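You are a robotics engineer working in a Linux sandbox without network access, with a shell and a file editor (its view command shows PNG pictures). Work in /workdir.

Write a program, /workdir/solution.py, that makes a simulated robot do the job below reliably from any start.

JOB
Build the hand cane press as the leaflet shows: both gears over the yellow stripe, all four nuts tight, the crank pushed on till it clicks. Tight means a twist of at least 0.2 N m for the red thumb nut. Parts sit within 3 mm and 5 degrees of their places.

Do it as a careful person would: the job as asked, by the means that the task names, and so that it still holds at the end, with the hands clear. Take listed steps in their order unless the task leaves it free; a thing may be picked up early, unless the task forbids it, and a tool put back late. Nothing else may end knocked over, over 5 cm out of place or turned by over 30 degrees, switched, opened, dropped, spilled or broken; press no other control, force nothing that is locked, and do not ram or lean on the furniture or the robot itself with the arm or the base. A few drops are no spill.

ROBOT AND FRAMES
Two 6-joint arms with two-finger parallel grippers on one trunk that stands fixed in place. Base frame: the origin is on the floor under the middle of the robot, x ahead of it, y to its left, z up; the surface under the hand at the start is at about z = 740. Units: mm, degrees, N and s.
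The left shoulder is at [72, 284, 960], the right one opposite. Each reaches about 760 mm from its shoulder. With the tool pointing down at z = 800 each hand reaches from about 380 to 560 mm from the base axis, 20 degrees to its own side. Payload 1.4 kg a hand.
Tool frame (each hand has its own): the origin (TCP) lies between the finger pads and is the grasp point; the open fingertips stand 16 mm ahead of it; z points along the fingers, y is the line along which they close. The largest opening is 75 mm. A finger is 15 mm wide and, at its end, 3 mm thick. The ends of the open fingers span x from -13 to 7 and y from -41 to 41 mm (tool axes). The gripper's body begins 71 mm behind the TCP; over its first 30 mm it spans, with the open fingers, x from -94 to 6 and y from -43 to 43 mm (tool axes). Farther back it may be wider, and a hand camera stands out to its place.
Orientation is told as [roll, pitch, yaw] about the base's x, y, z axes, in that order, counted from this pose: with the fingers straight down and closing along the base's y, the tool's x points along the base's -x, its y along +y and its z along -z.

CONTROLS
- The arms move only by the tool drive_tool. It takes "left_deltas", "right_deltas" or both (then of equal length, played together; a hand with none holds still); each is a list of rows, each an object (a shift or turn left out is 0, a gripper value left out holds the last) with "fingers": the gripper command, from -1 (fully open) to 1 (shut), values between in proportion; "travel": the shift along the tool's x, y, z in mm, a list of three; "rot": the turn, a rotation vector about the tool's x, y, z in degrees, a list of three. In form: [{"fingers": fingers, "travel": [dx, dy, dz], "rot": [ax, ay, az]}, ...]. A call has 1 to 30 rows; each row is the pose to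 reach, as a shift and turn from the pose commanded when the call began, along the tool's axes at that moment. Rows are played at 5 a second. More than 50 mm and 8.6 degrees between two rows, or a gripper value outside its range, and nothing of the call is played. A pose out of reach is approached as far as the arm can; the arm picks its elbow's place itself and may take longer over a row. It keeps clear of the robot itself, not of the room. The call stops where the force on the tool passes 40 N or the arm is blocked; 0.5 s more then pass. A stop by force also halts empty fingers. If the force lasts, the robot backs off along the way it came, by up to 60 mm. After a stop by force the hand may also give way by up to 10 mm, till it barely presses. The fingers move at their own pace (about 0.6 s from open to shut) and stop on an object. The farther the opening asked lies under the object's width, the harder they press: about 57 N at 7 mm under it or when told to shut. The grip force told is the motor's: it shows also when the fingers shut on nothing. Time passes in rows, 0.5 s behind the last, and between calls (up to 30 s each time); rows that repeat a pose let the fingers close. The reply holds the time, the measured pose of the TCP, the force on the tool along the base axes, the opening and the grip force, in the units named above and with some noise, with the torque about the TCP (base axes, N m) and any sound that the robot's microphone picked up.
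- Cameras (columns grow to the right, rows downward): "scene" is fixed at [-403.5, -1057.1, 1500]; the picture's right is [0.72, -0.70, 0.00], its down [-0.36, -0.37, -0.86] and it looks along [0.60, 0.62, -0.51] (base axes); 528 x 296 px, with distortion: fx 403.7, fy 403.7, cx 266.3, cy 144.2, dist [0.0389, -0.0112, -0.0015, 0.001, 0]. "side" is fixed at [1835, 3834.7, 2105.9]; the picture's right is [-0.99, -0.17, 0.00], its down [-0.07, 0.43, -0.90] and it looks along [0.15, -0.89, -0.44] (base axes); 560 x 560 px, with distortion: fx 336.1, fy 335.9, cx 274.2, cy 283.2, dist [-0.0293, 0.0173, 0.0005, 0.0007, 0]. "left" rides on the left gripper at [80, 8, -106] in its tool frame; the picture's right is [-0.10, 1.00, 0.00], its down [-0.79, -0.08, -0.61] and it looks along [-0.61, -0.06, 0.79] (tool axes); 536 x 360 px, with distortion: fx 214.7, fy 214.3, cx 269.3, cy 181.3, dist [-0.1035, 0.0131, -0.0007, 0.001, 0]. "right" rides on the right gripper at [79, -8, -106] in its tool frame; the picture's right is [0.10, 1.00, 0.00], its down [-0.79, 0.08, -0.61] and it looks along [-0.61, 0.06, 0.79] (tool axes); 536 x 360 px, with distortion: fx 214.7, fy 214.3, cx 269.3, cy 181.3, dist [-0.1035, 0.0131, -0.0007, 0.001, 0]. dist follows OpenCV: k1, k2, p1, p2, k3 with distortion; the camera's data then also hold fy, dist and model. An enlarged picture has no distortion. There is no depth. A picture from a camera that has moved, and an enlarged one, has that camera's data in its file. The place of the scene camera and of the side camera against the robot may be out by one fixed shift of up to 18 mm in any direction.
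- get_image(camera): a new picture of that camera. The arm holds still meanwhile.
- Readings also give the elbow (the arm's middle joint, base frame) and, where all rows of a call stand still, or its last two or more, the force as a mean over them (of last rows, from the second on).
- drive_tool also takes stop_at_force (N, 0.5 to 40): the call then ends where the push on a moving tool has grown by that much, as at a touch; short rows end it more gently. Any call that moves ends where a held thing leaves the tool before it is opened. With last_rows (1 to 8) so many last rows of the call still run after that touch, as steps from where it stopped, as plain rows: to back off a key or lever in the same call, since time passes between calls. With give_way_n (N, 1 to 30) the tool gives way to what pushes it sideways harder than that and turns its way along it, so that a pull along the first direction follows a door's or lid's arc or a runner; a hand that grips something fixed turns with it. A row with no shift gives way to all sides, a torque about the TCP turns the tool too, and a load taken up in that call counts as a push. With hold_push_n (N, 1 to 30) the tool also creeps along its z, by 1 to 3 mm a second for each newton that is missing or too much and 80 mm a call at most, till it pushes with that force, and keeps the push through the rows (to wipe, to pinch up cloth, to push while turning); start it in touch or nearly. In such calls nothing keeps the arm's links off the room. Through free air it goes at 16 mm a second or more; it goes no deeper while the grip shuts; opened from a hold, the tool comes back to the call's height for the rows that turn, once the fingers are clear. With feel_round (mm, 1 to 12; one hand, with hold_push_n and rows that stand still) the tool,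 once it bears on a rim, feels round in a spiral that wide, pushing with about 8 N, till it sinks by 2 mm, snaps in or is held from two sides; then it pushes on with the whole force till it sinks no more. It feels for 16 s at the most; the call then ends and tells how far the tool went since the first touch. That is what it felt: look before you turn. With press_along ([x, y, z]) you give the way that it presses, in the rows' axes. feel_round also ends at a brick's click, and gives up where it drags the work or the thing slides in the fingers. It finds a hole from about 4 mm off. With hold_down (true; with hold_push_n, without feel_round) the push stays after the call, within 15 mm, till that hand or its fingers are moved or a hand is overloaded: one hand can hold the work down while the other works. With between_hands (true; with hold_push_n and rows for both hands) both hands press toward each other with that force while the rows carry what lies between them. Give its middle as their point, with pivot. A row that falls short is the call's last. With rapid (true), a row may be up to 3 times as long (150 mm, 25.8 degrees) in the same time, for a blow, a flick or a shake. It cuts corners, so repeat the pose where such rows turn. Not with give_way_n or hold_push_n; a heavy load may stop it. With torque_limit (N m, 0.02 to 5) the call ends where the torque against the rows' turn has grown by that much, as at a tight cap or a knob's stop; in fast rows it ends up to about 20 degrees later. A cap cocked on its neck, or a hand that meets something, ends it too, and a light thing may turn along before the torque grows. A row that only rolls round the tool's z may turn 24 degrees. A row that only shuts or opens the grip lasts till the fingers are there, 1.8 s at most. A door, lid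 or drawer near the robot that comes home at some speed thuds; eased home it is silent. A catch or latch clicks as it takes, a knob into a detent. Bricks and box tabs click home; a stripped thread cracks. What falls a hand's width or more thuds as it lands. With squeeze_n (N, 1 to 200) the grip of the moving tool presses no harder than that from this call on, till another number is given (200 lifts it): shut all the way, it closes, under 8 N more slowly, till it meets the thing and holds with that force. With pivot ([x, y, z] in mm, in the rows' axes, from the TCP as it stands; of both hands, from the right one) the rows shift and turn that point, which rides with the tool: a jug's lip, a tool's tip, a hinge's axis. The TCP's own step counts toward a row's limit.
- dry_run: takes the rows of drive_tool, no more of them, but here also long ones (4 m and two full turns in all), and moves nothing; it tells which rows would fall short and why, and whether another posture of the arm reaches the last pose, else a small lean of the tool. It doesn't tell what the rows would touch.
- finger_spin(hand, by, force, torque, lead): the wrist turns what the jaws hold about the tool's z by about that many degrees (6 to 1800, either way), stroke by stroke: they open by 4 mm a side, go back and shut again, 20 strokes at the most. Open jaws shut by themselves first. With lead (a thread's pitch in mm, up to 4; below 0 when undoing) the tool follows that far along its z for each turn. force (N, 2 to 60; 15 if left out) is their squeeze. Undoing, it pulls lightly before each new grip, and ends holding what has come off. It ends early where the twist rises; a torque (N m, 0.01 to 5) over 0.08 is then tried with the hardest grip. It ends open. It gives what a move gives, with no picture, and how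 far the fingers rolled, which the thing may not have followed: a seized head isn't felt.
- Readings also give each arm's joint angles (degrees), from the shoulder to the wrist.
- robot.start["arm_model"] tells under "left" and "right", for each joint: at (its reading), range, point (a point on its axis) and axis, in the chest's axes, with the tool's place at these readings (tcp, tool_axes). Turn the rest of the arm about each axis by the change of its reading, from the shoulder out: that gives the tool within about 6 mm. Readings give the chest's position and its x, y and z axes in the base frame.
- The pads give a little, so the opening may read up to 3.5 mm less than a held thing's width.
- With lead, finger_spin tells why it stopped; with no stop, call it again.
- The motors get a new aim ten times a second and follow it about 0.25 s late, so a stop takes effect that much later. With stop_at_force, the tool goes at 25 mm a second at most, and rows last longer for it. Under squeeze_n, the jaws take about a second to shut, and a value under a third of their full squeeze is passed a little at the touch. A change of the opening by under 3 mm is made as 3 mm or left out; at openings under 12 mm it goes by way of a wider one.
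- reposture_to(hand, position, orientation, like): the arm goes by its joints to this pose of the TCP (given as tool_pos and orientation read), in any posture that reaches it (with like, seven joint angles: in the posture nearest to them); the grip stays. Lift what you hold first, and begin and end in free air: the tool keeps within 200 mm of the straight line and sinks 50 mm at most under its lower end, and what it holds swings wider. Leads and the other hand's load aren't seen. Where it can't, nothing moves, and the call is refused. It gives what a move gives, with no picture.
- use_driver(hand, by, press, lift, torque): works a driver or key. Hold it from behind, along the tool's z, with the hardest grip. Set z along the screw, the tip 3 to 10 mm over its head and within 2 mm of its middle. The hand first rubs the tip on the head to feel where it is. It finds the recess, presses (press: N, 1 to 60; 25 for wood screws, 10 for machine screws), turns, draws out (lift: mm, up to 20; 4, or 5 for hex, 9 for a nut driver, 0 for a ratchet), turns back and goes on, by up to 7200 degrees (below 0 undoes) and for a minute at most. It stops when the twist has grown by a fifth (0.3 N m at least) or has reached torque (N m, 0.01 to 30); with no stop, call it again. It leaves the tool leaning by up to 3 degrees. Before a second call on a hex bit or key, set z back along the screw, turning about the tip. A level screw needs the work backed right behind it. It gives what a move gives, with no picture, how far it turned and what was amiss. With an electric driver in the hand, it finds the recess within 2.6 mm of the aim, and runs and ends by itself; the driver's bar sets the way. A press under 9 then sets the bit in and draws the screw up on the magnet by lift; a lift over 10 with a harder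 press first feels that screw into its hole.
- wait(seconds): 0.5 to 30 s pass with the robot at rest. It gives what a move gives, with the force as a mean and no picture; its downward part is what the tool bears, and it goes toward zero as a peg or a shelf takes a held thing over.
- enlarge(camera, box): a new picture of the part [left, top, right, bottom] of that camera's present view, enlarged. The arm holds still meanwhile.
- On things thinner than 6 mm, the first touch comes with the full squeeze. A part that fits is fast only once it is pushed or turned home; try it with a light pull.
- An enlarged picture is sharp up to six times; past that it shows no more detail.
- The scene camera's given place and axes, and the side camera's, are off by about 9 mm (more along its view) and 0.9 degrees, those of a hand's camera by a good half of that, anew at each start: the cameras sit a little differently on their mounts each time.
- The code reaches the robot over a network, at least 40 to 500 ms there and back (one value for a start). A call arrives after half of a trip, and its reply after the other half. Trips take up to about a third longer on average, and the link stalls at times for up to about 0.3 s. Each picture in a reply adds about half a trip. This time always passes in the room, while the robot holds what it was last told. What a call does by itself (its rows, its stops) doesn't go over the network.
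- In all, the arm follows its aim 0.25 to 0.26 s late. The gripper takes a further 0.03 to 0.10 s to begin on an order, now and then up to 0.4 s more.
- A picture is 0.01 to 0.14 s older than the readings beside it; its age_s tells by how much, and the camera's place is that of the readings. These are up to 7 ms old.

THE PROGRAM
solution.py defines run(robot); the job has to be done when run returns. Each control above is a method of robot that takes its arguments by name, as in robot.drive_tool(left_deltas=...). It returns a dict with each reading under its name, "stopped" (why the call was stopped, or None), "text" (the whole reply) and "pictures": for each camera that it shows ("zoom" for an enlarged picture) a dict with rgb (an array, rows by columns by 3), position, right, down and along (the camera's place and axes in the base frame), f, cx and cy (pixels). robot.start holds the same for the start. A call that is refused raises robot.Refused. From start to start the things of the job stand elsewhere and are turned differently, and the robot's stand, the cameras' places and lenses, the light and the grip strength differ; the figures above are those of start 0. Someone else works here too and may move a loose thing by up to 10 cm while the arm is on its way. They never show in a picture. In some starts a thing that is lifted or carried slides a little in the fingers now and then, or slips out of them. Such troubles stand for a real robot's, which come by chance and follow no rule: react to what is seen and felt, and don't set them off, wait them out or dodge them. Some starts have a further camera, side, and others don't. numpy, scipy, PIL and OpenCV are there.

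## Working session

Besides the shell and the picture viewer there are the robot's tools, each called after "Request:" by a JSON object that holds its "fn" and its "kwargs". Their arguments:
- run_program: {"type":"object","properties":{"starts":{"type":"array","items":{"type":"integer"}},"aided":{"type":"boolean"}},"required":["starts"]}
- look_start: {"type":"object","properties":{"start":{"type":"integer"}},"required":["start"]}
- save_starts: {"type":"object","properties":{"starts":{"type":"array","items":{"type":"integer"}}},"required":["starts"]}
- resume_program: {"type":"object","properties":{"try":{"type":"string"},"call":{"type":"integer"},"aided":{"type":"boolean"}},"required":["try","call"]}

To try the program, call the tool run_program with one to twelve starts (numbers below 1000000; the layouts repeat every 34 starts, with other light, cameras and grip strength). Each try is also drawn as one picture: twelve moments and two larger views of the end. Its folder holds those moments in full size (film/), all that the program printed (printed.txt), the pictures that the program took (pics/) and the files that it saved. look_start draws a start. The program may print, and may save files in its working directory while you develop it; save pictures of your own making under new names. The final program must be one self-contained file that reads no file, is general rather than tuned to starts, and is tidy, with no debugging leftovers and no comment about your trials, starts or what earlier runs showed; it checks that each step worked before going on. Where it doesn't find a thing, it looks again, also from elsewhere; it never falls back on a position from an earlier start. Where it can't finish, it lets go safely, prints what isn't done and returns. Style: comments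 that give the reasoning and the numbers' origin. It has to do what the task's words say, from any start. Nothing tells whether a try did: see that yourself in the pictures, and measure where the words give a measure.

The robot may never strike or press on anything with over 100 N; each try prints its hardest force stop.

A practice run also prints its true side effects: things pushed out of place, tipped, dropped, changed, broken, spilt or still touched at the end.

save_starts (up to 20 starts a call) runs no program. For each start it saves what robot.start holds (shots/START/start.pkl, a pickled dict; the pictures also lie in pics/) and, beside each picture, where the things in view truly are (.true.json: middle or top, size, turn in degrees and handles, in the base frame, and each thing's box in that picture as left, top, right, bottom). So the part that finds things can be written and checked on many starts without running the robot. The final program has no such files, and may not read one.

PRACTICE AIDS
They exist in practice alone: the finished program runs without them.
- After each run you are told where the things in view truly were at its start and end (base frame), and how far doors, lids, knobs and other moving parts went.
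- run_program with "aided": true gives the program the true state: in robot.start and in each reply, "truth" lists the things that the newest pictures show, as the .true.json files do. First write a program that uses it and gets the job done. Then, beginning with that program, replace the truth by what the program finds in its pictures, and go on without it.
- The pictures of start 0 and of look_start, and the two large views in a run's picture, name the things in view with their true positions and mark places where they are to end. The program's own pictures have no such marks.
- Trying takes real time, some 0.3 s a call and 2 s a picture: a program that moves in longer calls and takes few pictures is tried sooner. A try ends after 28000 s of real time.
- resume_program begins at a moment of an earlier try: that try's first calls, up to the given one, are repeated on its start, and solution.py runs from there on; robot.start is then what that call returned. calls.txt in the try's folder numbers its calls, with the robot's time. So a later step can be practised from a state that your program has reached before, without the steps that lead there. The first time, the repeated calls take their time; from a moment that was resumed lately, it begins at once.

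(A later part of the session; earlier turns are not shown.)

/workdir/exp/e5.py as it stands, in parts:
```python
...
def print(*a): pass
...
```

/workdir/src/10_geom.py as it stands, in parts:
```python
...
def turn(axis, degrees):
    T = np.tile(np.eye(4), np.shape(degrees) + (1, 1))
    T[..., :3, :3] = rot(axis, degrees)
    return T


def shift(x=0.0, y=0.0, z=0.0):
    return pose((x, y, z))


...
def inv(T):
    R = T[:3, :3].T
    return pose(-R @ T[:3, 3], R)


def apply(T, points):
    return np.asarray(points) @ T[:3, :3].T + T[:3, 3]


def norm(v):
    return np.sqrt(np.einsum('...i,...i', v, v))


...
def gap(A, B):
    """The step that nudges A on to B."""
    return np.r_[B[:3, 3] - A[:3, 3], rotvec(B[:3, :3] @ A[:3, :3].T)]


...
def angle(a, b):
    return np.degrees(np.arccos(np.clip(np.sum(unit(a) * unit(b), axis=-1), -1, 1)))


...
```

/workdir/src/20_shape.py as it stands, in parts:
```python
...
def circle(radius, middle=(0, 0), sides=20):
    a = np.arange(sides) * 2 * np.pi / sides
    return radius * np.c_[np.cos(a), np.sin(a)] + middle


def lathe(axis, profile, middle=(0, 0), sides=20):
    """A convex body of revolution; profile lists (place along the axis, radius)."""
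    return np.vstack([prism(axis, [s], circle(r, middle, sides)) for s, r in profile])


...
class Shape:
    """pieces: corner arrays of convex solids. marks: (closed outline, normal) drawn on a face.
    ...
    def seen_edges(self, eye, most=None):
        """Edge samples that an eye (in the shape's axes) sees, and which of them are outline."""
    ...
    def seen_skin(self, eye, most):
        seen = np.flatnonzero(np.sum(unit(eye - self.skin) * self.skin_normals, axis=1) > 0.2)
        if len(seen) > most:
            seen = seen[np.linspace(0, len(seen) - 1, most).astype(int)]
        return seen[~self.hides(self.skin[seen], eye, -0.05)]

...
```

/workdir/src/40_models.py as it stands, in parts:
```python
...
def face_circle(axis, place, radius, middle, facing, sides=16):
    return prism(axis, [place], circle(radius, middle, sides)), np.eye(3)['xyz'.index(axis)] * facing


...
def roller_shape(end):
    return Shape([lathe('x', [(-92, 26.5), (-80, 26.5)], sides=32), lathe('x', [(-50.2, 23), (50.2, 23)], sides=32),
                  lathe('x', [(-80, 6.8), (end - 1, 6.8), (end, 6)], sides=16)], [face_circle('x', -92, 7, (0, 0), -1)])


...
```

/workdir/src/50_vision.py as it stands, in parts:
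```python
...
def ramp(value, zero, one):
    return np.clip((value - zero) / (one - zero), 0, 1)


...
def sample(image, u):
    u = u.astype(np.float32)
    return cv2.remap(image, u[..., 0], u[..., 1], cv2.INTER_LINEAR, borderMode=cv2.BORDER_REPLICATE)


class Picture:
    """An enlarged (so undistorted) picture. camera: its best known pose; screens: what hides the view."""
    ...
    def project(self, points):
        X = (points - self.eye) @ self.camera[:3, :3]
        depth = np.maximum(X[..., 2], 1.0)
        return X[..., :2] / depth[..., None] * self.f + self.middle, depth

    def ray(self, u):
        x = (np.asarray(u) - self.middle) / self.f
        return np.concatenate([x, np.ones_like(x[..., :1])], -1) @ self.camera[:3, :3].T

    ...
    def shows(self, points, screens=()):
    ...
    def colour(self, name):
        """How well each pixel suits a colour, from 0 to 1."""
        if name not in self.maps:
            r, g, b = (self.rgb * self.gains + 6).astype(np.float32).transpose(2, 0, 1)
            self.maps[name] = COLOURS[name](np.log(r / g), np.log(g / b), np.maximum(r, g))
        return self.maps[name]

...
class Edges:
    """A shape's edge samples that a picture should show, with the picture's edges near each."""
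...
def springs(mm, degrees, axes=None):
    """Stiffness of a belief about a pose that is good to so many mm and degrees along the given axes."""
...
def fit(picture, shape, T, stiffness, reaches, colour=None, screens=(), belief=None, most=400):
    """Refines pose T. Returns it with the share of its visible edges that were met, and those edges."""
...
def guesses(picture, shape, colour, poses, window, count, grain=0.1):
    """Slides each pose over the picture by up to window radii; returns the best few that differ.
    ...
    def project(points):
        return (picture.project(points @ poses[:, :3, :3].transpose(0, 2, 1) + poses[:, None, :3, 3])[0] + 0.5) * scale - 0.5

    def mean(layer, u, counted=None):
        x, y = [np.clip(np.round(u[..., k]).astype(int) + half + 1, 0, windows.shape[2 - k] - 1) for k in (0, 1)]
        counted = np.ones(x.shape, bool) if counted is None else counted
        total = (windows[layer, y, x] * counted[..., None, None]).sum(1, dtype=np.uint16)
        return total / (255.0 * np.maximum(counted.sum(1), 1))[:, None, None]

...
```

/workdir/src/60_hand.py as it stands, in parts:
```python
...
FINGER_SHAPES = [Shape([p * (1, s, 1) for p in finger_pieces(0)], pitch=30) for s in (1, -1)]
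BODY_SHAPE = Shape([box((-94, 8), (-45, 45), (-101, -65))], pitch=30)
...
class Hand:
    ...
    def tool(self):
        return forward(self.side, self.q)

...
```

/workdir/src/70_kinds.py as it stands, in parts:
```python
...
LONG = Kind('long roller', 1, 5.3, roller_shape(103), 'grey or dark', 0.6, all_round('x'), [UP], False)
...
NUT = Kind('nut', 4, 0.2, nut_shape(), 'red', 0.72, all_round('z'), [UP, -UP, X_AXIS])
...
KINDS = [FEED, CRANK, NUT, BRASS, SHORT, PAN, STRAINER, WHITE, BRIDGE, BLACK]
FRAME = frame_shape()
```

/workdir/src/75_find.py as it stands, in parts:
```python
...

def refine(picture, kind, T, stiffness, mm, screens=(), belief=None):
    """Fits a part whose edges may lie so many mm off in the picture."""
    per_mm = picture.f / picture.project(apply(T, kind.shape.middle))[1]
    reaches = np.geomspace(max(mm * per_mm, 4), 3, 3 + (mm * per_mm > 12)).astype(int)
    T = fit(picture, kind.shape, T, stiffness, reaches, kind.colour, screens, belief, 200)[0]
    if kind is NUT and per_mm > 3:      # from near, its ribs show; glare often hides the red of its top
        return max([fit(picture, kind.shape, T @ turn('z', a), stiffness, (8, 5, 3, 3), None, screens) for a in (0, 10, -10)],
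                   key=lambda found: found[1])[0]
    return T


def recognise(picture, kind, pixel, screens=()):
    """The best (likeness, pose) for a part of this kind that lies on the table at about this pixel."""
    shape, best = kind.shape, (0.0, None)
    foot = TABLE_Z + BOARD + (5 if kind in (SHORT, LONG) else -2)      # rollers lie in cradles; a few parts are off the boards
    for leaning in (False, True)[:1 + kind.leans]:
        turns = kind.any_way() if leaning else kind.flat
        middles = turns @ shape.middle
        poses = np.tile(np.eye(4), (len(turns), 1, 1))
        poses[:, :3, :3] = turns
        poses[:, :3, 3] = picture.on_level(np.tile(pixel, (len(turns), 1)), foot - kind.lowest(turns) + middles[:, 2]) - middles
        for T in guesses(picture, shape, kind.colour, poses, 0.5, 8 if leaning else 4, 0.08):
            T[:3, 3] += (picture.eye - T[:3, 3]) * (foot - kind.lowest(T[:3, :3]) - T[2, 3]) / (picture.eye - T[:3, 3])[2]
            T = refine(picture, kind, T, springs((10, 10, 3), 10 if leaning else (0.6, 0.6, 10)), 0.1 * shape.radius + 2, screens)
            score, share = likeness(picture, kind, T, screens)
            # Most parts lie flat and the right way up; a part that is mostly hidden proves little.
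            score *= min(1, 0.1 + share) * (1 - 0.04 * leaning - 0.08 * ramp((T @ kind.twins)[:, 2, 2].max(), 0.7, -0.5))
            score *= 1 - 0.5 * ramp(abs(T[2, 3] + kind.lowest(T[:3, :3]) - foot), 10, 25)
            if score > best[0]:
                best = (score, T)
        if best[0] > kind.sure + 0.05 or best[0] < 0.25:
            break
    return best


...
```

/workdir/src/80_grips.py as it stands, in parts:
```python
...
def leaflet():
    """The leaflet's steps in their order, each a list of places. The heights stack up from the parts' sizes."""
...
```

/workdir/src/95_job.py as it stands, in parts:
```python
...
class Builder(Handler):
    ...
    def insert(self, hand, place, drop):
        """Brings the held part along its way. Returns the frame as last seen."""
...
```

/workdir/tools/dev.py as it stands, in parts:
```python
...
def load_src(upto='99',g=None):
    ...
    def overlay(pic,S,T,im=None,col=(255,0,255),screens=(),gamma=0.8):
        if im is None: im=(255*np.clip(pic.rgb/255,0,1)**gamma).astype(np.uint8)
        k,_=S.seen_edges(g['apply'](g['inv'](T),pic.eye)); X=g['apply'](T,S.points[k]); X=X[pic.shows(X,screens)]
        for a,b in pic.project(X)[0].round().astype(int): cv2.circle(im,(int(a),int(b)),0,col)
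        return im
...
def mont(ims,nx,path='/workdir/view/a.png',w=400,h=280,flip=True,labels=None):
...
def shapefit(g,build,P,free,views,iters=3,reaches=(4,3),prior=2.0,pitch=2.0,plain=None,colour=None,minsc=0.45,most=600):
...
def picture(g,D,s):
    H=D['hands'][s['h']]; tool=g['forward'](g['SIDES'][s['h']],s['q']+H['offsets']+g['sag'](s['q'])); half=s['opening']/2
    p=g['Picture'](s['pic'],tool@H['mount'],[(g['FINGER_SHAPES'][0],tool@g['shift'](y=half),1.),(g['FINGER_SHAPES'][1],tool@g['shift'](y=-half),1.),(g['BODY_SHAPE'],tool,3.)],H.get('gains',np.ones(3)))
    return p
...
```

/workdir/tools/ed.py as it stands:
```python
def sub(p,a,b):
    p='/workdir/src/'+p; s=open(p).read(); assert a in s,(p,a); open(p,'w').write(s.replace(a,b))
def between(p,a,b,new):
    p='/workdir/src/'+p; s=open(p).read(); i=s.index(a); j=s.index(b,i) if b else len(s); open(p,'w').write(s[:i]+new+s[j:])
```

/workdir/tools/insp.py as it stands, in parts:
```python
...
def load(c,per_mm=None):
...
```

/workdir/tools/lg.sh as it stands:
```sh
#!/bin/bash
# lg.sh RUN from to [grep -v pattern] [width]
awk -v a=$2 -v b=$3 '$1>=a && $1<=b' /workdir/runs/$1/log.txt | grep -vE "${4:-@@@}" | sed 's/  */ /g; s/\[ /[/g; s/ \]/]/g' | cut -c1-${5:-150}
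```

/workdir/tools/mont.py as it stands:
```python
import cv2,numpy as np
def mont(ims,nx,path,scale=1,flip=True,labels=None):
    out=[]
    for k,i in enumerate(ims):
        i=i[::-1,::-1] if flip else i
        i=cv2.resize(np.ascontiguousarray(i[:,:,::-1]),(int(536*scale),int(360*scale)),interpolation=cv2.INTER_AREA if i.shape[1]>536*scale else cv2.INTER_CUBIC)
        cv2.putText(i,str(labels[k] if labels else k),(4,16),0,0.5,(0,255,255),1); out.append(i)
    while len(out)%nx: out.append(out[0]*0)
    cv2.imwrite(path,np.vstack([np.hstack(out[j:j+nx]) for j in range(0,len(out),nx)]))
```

View /workdir/view/a.png

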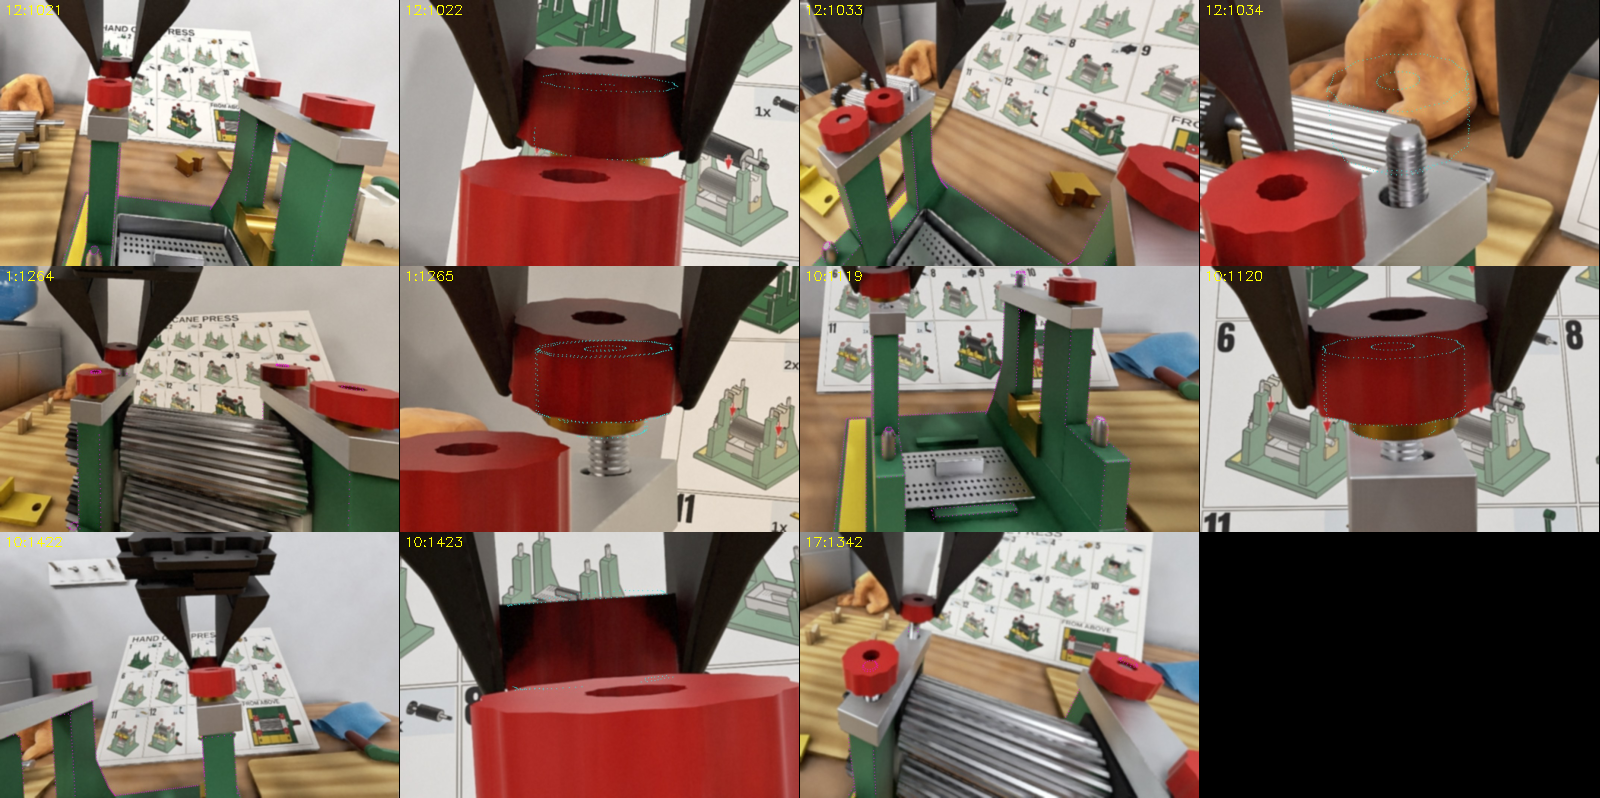

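```bash
cd /workdir; grep CHECKPOINT runs/024_start1/log.txt | awk '{print $3,$5,$7,$9,$12}' | tr '\n' ';'; echo; grep CHECKPOINT runs/024_start9/log.txt | awk '{print $3,$5,$7,$9,$12}' | tr '\n' ';'; echo; tools/lg.sh 024_start9 510 622 "likeness|fit |sight|nut_height|check_hold|!!" 150 | grep -E "fwd|tight|NUT|STROKE"; for s in 1 2 4 5 9 10 12 17; do grep -hE "tight " runs/024_start$s/log.txt | sed 's/  */ /g' | awk '{printf "%s %s ",$1,$3; for(i=4;i<=NF;i++) if($i ~ /\]$/){printf "%s | ",$i; break}}'; echo; done
```

```text
survey 74 114.20 20.53 22:18:04;near 111 159.30 21.76 22:19:03;s0_0 187 263.80 24.62 22:21:42;s1_0 260 358.20 26.46 22:23:41;s2_0 299 412.50 30.59 22:24:47;s2_1 393 527.70 35.93 22:27:49;s3_0 435 587.70 38.94 22:29:04;s4_0 466 630.10 40.85 22:29:59;s4_1 521 704.90 43.59 22:31:41;s5_0 690 937.30 52.84 22:37:12;s6_0 718 968.60 54.10 22:37:48;s6_1 740 995.30 54.87 22:38:16;s7_0 774 1033.80 56.18 22:39:04;s7_1 816 1086.70 57.93 22:40:17;s8_0 952 1309.50 61.76 22:46:01;s8_1 1109 1561.40 66.01 22:53:04;s8_2 1240 1786.10 70.50 22:59:20;s8_3 1545 2402.40 76.82 23:16:25;s9_0 1579 2448.10 77.97 23:17:30;s10_0 1631 2516.80 81.23 23:19:50;
survey 52 69.60 16.51 22:16:34;near 104 150.50 20.61 22:18:09;s0_0 125 226.20 67.36 22:19:57;s1_0 174 280.70 69.27 22:21:11;s2_0 207 319.70 71.08 22:22:11;s2_1 241 363.40 73.03 22:23:14;s3_0 284 416.90 76.33 22:24:24;s4_0 320 468.90 78.63 22:25:43;s4_1 368 542.60 81.32 22:27:19;s5_0 433 630.10 90.20 22:28:44;s7_0 460 659.50 91.16 22:29:23;s7_1 487 690.20 91.95 22:30:01;s8_0 620 901.10 95.48 22:35:07;s8_1 739 1102.40 98.64 22:40:20;s8_2 898 1366.70 103.40 22:47:03;s8_3 1030 1590.80 106.51 22:53:17;s9_0 1058 1632.00 107.86 22:54:07;
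 515 NUT AT [0.1 0.3 8.1 -0.3 0.3 3.6] guess 8.50
 518 fwd 0 8.11 1.00 [-0.9 1.1 -4.2 1. 0.9 1.3] 25.20 [-1.3 -2.4 0.1] [0.17, 0.01, 0.08] 732.50
 525 fwd 1 7.55 1.00 [-1. 0.6 -2.9 0.6 0.7 1.4] 26.00 [-7.4 -7.1 -0.1] [0.18, -0.1, 0.09] 743.20
 531 fwd 2 7.00 1.00 [-0.3 -0.3 1.9 0.9 0.1 1.5] 25.20 [-9.5 -9.5 1.2] [0.09, 0.0, 0.09] 754.70
 537 fwd 3 6.44 1.00 [0.4 -1. 1.8 0.9 -0.1 1.6] 25.80 [-5.6 -6.7 0.4] [0.17, -0.06, 0.1] 766.20
 542 NUT AT [0.2 0.2 5.5 -0.4 0.4 0.9] guess 5.89
 545 fwd 4 5.52 1.00 [0.2 -0.3 0.9 0.9 0.1 1.3] 25.20 [2. 2.7 1.2] [0.03, 0.08, 0.04] 778.00
 551 fwd 5 4.96 1.00 [0.3 -0.2 2.1 1. -0.3 1.7] 25.80 [3. 1.8 1.9] [0.03, 0.06, 0.09] 788.80
 557 fwd 6 4.41 1.00 [0.7 -0.8 1.3 0.4 -0. 1.3] 25.60 [-8.4 -8.2 -0.1] [0.2, -0.07, 0.09] 799.40
 563 fwd 7 3.85 1.00 [-0.2 -0.2 1.8 0.6 -0.2 1.3] 25.60 [-9. -9.3 0.4] [0.17, -0.03, 0.1] 810.00
 568 NUT AT [0.4 -0.2 3.7 -0.7 0.1 -3.] guess 3.30
 571 fwd 8 3.73 1.00 [0.1 -0.2 1.3 0.7 -0. 1.7] 25.80 [-9. -9.5 0.3] [0.11, -0.03, 0.1] 822.10
 577 fwd 9 3.17 1.00 [0.4 -0.5 1.8 0.8 -0.1 1.4] 25.20 [1.5 0.2 0.6] [0.0, 0.06, 0.08] 832.70
 583 fwd 10 2.62 1.00 [0.5 -0.4 1.9 0.8 -0. 1.6] 26.00 [-4.1 -4.1 -0.1] [0.01, 0.09, 0.07] 843.20
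 588 NUT AT [0.1 0.2 2.1 -0.5 0.2 1.1] guess 2.06
 591 fwd 11 2.10 1.00 [0.3 -0.4 2. 0.9 -0.3 1.8] 24.60 [2.1 0.1 1.1] [0.08, 0.2, 0.12] 854.40
 596 NUT AT [-0.1 0.4 1.2 -0.6 -0. -10.5] guess 1.54
 600 fwd 12 1.20 1.00 [-0.3 -0.1 1.3 1. 0.1 1.4] 26.00 [-7. -6.3 -0.4] [0.2, -0.08, 0.06] 872.10
 605 NUT AT [0.1 0.1 0.8 -0.5 0.3 11.1] guess 0.64
 608 fwd 13 0.82 0.33 [1.3 -4.8 1.1 1.4 0.2 105.9] 24.60 [-3. -1.2 0.4] [-0.02, -0.05, -0.14] 885.30
 614 tight False [-2.2 -0.8 3.4 -0.5 0.1 -7.1] 25.20 [-1.2 -1.1 0.1] [0.04, -0.01, -0.08]
 619 NUT AT [-0.1 0.2 0.8 -0.4 0.1 9.3] guess 0
946 False -16.8] | 1102 True -27.7] | 1103 False -36.2] | 1234 False -1.3] | 
701 False -24.5] | 1065 False -16.3] | 1263 False -6.6] | 
701 False -7.9] | 858 False -18.7] | 986 False -0.6] | 1150 False -12.9] | 
595 False -18.5] | 750 False -7.1] | 884 False ] | 
614 False -7.1] | 733 False -7.7] | 892 False -5.3] | 1024 False -3.5] | 
912 False -7.6] | 1080 False -7.2] | 1692 False -4.3] | 
722 False -6.4] | 868 False -7.2] | 990 False -3.5] | 
937 False -21.3] | 1074 False -6.4] | 
```

```bash
cd /workdir; python3 - <<'E'
import sys; sys.path.insert(0,'tools')
from ed import *
print(open('tools/ed.py').read())
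E
cat > tools/mkheld.py <<'E'
import sys,glob,pickle
out=[]
for d in sorted(glob.glob(f'/workdir/runs/{sys.argv[1]}_start*')):
    for f in sorted(glob.glob(d+'/ov/*.pkl')):
        s=pickle.load(open(f,'rb'))
        if s['where'] in('check_hold','nut_height','sight','verify'): out.append((f,s['where'],s['kind']))
pickle.dump(out,open(f'/workdir/exp/pics{sys.argv[1]}.pkl','wb'))
import collections; print(collections.Counter((w,k) for _,w,k in out))
E
python3 tools/mkheld.py 024
```

```text
def sub(p,a,b):
    p='/workdir/src/'+p; s=open(p).read(); assert a in s,(p,a); open(p,'w').write(s.replace(a,b))
def between(p,a,b,new):
    p='/workdir/src/'+p; s=open(p).read(); i=s.index(a); j=s.index(b,i) if b else len(s); open(p,'w').write(s[:i]+new+s[j:])

Counter({('sight', None): 554, ('nut_height', None): 379, ('check_hold', 'brass block'): 241, ('check_hold', 'nut'): 187, ('sight', 'brass block'): 148, ('sight', 'nut'): 140, ('check_hold', 'bridge'): 90, ('check_hold', 'feed plate'): 80, ('verify', None): 77, ('check_hold', 'strainer'): 65, ('sight', 'bridge'): 64, ('check_hold', 'pan'): 61, ('sight', 'pan'): 53, ('sight', 'strainer'): 51, ('check_hold', 'white block'): 51, ('sight', 'feed plate'): 46, ('check_hold', 'short roller'): 45, ('sight', 'short roller'): 37, ('sight', 'white block'): 33, ('check_hold', 'long roller'): 31, ('sight', 'long roller'): 25, ('check_hold', 'black block'): 19, ('sight', 'black block'): 13, ('check_hold', 'crank'): 10, ('sight', 'crank'): 7})
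```

```bash
cd /workdir; grep -h TRUTH runs/024_start{1,17,21}/log.txt | grep -o -E "(short|long-)\[[^]]*\]" | uniq | tr '\n' ' '; cat > tools/pk.py <<'E'
import sys; sys.path.insert(0,'/workdir/tools')
from dev import *
load_src('99',globals())
K={k.name:k for k in KINDS+[LONG]}
def pk(f):
    s=pickle.load(open(f,'rb')); d=dict(s['pic']); d['rgb']=cv2.imdecode(d['rgb'],1)
    half=s['opening']/2; tool=s['tool']
    s['picture']=Picture(d,s['camera'],[(FINGER_SHAPES[0], tool @ shift(y=half), 1), (FINGER_SHAPES[1], tool @ shift(y=-half), 1),(BODY_SHAPE, tool, 3.0)],s['gains'])
    return s
def num(f): return int(f[-8:-4])
def start(f): return int(f.split('start')[1].split('/')[0])
E
cat > /tmp/a.py <<'E'
exec(open('/workdir/tools/pk.py').read())
pics=pickle.load(open('/workdir/exp/pics024.pkl','rb'))
steps=leaflet(); views=[]
rng={1:(690,1579,1.5),17:(707,1000,-0.5),21:(441,442,1.5)}
for st,(a,b,x) in rng.items():
    fs=[f for f,w,k in pics if w=='sight' and start(f)==st and a<num(f)<b]
    last=None
    for f in fs:
        s=pk(f); p=s['picture']
        if last is not None and norm(p.eye-last)<25: continue
        last=p.eye
        scr=[(pl.kind.shape,s['press']@pl.pose,1.) for stp in steps[2:8] for pl in stp]
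        T,sc,e=fit(p,FRAME,s['press'],springs(5,.8),(14,9,6,4,3),'green',scr,most=700)
        if sc<0.65 or e.count<250: continue
        scr=[(FRAME,T,.5)]+[(pl.kind.shape,T@pl.pose,1.) for stp in steps[2:9] for pl in stp if pl.kind is not LONG]
        if s['kind']: scr.append((K[s['kind']].shape,s['tool']@s['held'],2.))
        R=T@shift(x=x)@steps[5][0].pose
        views.append([p,R,springs(0.3,0.3),R,scr])
print(len(views))
def build(P): return [lathe('x', [(P['g0'], P['G']), (P['g1'], P['G'])], sides=32), lathe('x', [(P['a'], P['R']), (P['b'], P['R'])], sides=32), lathe('x', [(P['e0'], P['s']), (P['e']-1, P['s']), (P['e'], P['s']-.8)], sides=16)],[]
P=dict(g0=-92,g1=-80,G=26.5,a=-50.2,b=50.2,R=24.5,s=6.8,e=103,e0=-94)
S=shapefit(globals(),build,P,['g0','g1','G','a','b','R','s','e'],views,4,(5,4),minsc=0.3)
mont([overlay(v[0],S,v[1],screens=v[4]) for v in views[::max(1,len(views)//6)][:6]],3,w=530,h=360)
E
python3 /tmp/a.py
```

```text
short[-7,0,73] short[-7,0,72] long-[5,0,126] short[-7,0,72] long-[5,0,126] short[-7,0,72] long-[5,0,126] short[-7,0,72] long-[5,0,126] short[-7,0,72] long-[5,0,126] short[-7,0,72] long-[5,0,126] short[-7,0,72] long-[5,0,126] short[-7,0,72] long-[5,0,126] short[-7,0,72] long-[5,0,126] short[-7,0,72] long-[5,0,126] short[-7,0,72] long-[3,0,126] short[-7,0,72] long-[3,0,126] short[-7,0,72] long-[3,0,126] short[-8,0,72] long-[4,-1,126] short[-8,0,72] long-[4,-1,126] short[-8,0,72] long-[4,-1,126] short[-8,0,72] long-[4,-1,126] short[-8,0,72] long-[4,-1,126] short[-8,0,72] long-[4,-1,126] short[-8,0,72] long-[4,-1,126] short[-8,0,72] long-[4,-1,126] short[-8,0,72] long-[4,-1,126] short[-8,0,72] long-[4,-1,126] short[-8,0,72] long-[4,-1,126] short[-8,0,72] long-[4,-1,126] short[-8,0,72] long-[4,-1,126] short[-7,1,73] long-[6,0,126] short[-7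,1,73] long-[6,0,126] short[-7,1,73] long-[6,0,126] short[-7,1,73] long-[6,0,126] short[-7,1,73] long-[6,0,126] short[-7,1,73] long-[6,0,126] short[-7,1,73] long-[6,0,126] short[-7,1,73] long-[6,0,126] short[-7,1,73] long-[6,0,126] 22
g0=-92.00 g1=-79.86 G=27.55 a=-50.27 b=50.61 R=24.30 s=6.58 e=103.19 | score 0.693 22
```

View /workdir/view/a.png

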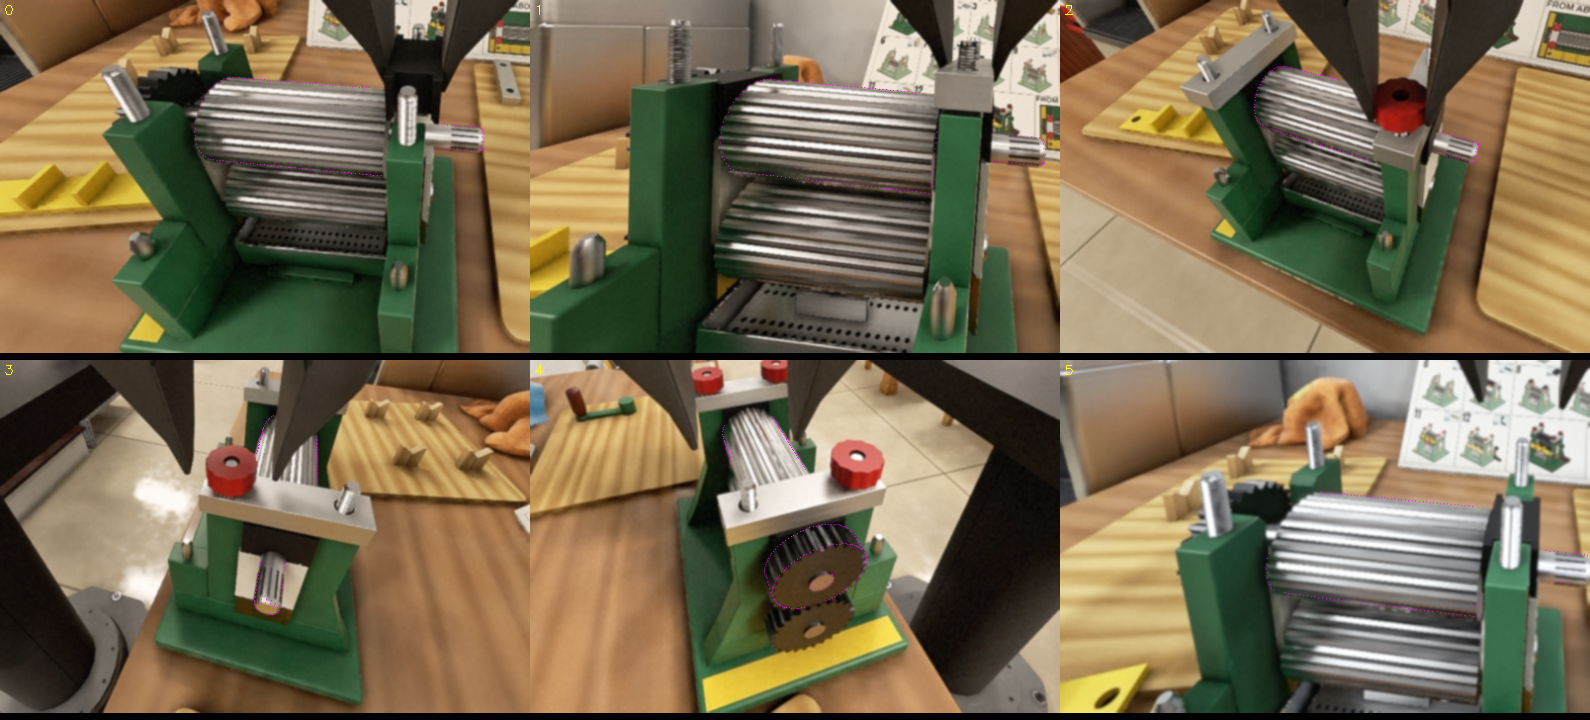

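```bash
cd /workdir; python3 - <<'E'
import sys; sys.path.insert(0,'tools')
from ed import *
sub('40_models.py',"""    return Shape([lathe('x', [(-92, 26.5), (-80, 26.5)], sides=32), lathe('x', [(-50.2, 23), (50.2, 23)], sides=32),
                  lathe('x', [(-80, 6.8), (end - 1, 6.8), (end, 6)], sides=16)], [face_circle('x', -92, 7, (0, 0), -1)])""",
"""    \"\"\"The gear's teeth and the body's flutes show as smooth outlines of about these radii.\"\"\"
    return Shape([lathe('x', [(-92, 27.3), (-80, 27.3)], sides=32), lathe('x', [(-50.3, 24.3), (50.3, 24.3)], sides=32),
                  lathe('x', [(-94, 6.7), (end - 1, 6.7), (end, 6)], sides=16)])""")
between('75_find.py','def refine(','def recognise(','''def outline_likeness(picture, kind, T, screens=()):
    """As likeness, for a close look at a part that is expected there: glare or shade may spoil much of its colour."""
    edges = Edges(picture, kind.shape, T, 4, None, screens)
    skin = apply(T, kind.shape.skin[kind.shape.seen_skin(apply(inv(T), picture.eye), 150)])
    skin = skin[picture.shows(skin, screens)]
    if edges.outline.sum() < 15 or edges.count < 20 or len(skin) < 10:
        return 0.0, 0.0
    # The models are true to about 0.45 mm.
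    met = (edges.weight * np.exp(-0.5 * (edges.offset / max(1.2, 0.45 * picture.scale(T[:3, 3]))) ** 2)).sum(1)
    met = met / (met + 0.1)
    tint = sample(picture.colour(kind.colour), picture.project(skin)[0][None]).mean()
    return (met.mean() + met[edges.outline].mean()) / 2 * (0.5 + 0.5 * ramp(tint, 0.05, 0.35)), edges.share


def refine(picture, kind, T, stiffness, mm, screens=(), belief=None):
    """Fits a part whose edges may lie so many mm off in the picture."""
    per_mm = picture.scale(apply(T, kind.shape.middle))
    reaches = np.geomspace(max(mm * per_mm, 4), 3, 3 + (mm * per_mm > 12)).astype(int)
    T = fit(picture, kind.shape, T, stiffness, reaches, kind.colour, screens, belief, 200)[0]
    if kind is NUT and per_mm > 3:      # from near, its ribs show; glare often hides the red of its top
        return max([fit(picture, kind.shape, T @ turn('z', a), stiffness, (8, 5, 3, 3), None, screens) for a in (0, 10, -10)],
                   key=lambda found: found[1])[0]
    return T


def best_fit(picture, kind, starts, stiffness, mm, screens=()):
    """The best (outline likeness, share in view, pose) that these starting poses lead to, by colour or without it."""
    found = []
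    for T in starts:
        per_mm = picture.scale(apply(T, kind.shape.middle))
        plain = fit(picture, kind.shape, T, stiffness, np.geomspace(max(mm * per_mm, 4), 3, 4).astype(int), None, screens, None, 200)[0]
        for other in (refine(picture, kind, T, stiffness, mm, screens), plain):
            found.append((*outline_likeness(picture, kind, other, screens), other))
    return max(found, key=lambda entry: entry[0])


''')
sub('50_vision.py',"""    def ray(self, u):""","""    def scale(self, point):
        \"\"\"Pixels to the mm at a point.\"\"\"
        return self.f / self.project(point)[1]

    def ray(self, u):""")
E
cat > /tmp/a.py <<'E'
exec(open('/workdir/tools/pk.py').read())
pics=pickle.load(open('/workdir/exp/pics024.pkl','rb'))
ims=[];lab=[];sc=[]
t0=time.time()
for f,w,k in pics:
    if w!='check_hold' or k!='nut': continue
    s=pk(f); p=s['picture']; tool=s['tool']; T=tool@s['held']; kind=NUT
    stiff=springs((3,.7,3),(2,8,6),tool[:3,:3])
    a,sh,A=best_fit(p,kind,[T],stiff,3)
    mid=s['held'][:3,3]
    swung=np.array([tool@shift(*mid)@turn('y',x)@shift(*-mid)@s['held'] for x in range(-40,41,8)])
    b,_,B=best_fit(p,kind,guesses(p,kind.shape,kind.colour,swung,8/kind.shape.radius,3,0.05),stiff,3) if a<0.78 else (0,0,T)
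    sc.append(a)
    if a<0.75 or angle(A[:3,2],T[:3,2])>4:
        g=lambda X: np.r_[gap(s['held'],inv(tool)@X)[:3],angle(X[:3,2],T[:3,2])].round(1)
        print(start(f),num(f),round(a,2),g(A),round(b,2),g(B)); ims.append(overlay(p,kind.shape,B if b>a else A,col=(0,255,0))); lab.append(f'{start(f)}:{num(f)}')
print(np.percentile(sc,[5,25,50,75]),time.time()-t0)
mont(ims[:20],5,w=320,h=215,labels=lab)
E
python3 /tmp/a.py
```

```text
1 1256 0.61 [-4.1  0.1  4.9  6.4] 0.69 [ 2.8  0.7 -9.   9.3]
1 1260 0.72 [-1.8  0.1  2.9  0.9] 0.72 [-1.8  0.1  2.9  0.9]
1 1265 0.62 [-2.8  0.   4.6  1.4] 0.66 [-1.1 -0.3  3.2 15. ]
10 1106 0.73 [ 1.9  0.2 -4.2  3.7] 0.76 [ 2.   0.3 -4.2  3.7]
10 1111 0.68 [-2.3  0.2  3.6  1.2] 0.77 [  6.7   0.1 -15.1  10.8]
10 1114 0.69 [-3.2  0.   5.1  1.8] 0.71 [-1.3  0.8  3.6 16.2]
10 1120 0.66 [ 0.2  0.4 -0.4  0.4] 0.68 [ 1.5  0.5 -0.8 18.3]
10 1423 0.68 [ 0.6 -0.9 -2.   0.8] 0.71 [ 0.3 -1.1 -1.4  1.8]
12 1022 0.7 [-0.3 -0.   0.4  0.1] 0.72 [-0.1  1.2  0.2  1.9]
4 1026 0.87 [-0.1  0.4  0.8  5.1] 0 [ 0.  0. -0.  0.]
9 61 0.89 [ 1.   0.1 -1.7  5.6] 0 [-0. -0. -0.  0.]
[0.78 0.86 0.88 0.89] 8.836937189102173
```

View /workdir/view/a.png

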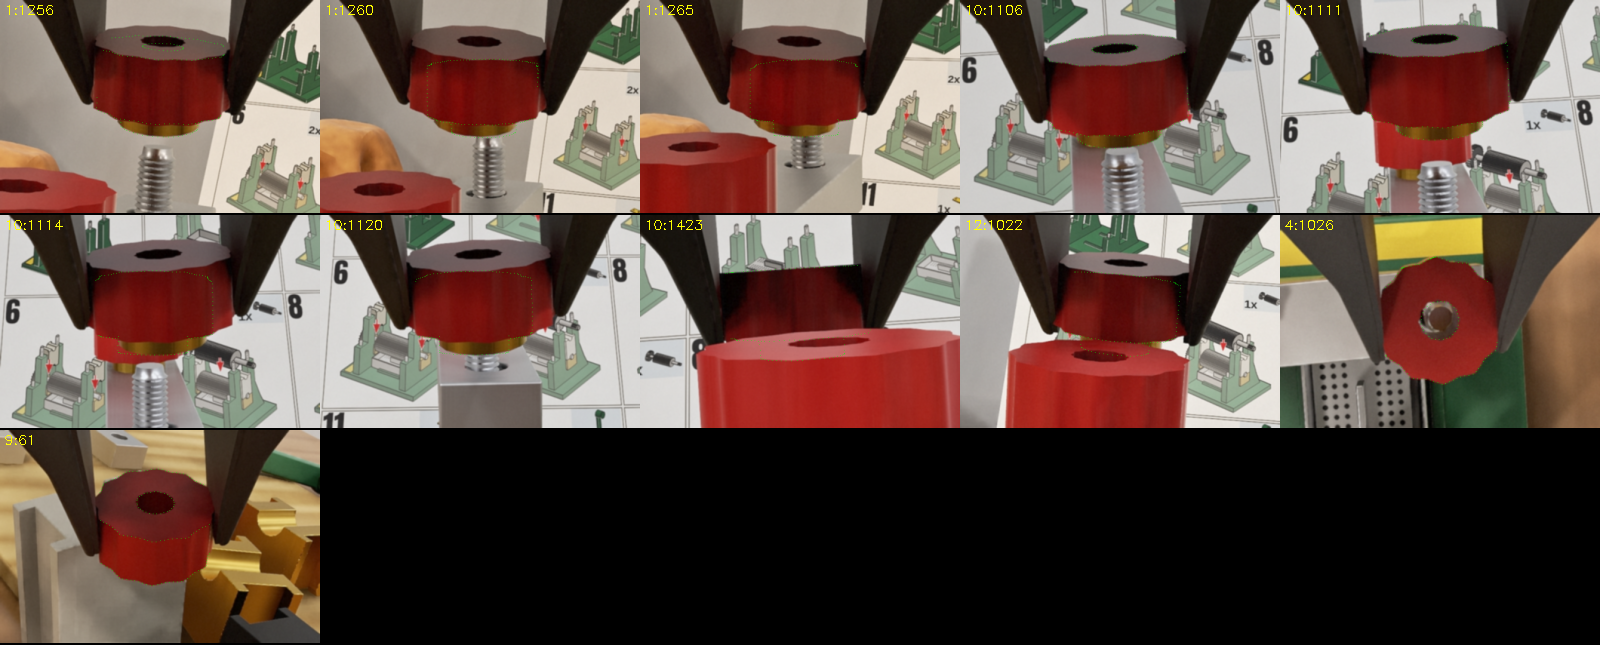

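```bash
cd /workdir; cat > /tmp/a.py <<'E'
exec(open('/workdir/tools/pk.py').read())
pics=pickle.load(open('/workdir/exp/pics024.pkl','rb'))
ims=[];lab=[]
for st,a,b in ((1,1240,1266),(10,1086,1121),(12,996,1023),(10,1399,1424)):
  n=0
  for f,w,k in pics:
    if w!='check_hold' or k!='nut' or start(f)!=st or not a<num(f)<b: continue
    s=pk(f); p=s['picture']; tool=s['tool']; T=tool@s['held']
    print(st,num(f),s['held'][:3,3],s['held'][:3,2],s['opening'])
    n+=1
    if n<=4:
        im=(255*np.clip(p.rgb/255,0,1)**0.6).astype(np.uint8); k_,_=NUT.shape.seen_edges(apply(inv(T),p.eye))
        for x,y in p.project(apply(T,NUT.shape.points[k_]))[0].round().astype(int): cv2.circle(im,(int(x),int(y)),1,(0,255,0),-1)
        ims.append(im); lab.append(f'{st}:{num(f)}')
mont(ims[:16],4,w=360,h=240,labels=lab)
E
python3 /tmp/a.py
```

```text
1 1250 [3.06 0.   8.23] [-0.64 -0.   -0.77] 25.4
1 1253 [4.39 0.08 6.19] [-0.65 -0.   -0.76] 25.4
1 1256 [-1.18 -0.4  21.16] [-0.81 -0.01 -0.59] 25.4
1 1260 [-11.08   0.35  37.13] [-0.77  0.06 -0.63] 25.4
1 1265 [-12.01   0.22  38.7 ] [-0.77  0.07 -0.64] 25.4
10 1095 [ 4.25  0.   10.12] [-0.65 -0.   -0.76] 25.4
10 1098 [ 1.58 -0.13 13.09] [-0.7  -0.02 -0.72] 25.4
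10 1101 [3.66 0.05 8.65] [-0.65 -0.01 -0.76] 25.4
10 1106 [ 1.7  -0.21 12.92] [-0.7  -0.01 -0.72] 25.4
10 1111 [-3.29 -0.15 24.23] [-0.78 -0.02 -0.63] 25.4
10 1114 [-11.47  -0.78  36.75] [-0.74 -0.06 -0.67] 25.4
10 1120 [-14.9   -0.77  42.16] [-0.72 -0.06 -0.69] 25.4
12 1006 [1.63 0.   9.46] [-0.65 -0.   -0.76] 24.2
12 1009 [-0.37  0.33 11.33] [-0.69  0.   -0.73] 24.2
12 1012 [-11.56   0.82  28.79] [-0.72  0.03 -0.69] 24.2
12 1017 [-13.36   1.65  31.36] [-0.71  0.01 -0.7 ] 24.2
12 1022 [-13.36   1.66  31.31] [-0.71  0.01 -0.7 ] 24.2
10 1407 [ 4.69 -0.    8.96] [-0.77  0.   -0.64] 25.7
10 1410 [-0.25 -0.   13.27] [-0.78 -0.   -0.63] 25.7
10 1413 [ 0.02 -0.53 12.86] [-0.78  0.01 -0.62] 25.7
10 1418 [ 0.2  -0.52 12.63] [-0.78  0.   -0.62] 25.7
10 1423 [-0.25 -0.48 13.28] [-0.78  0.   -0.63] 25.4
```

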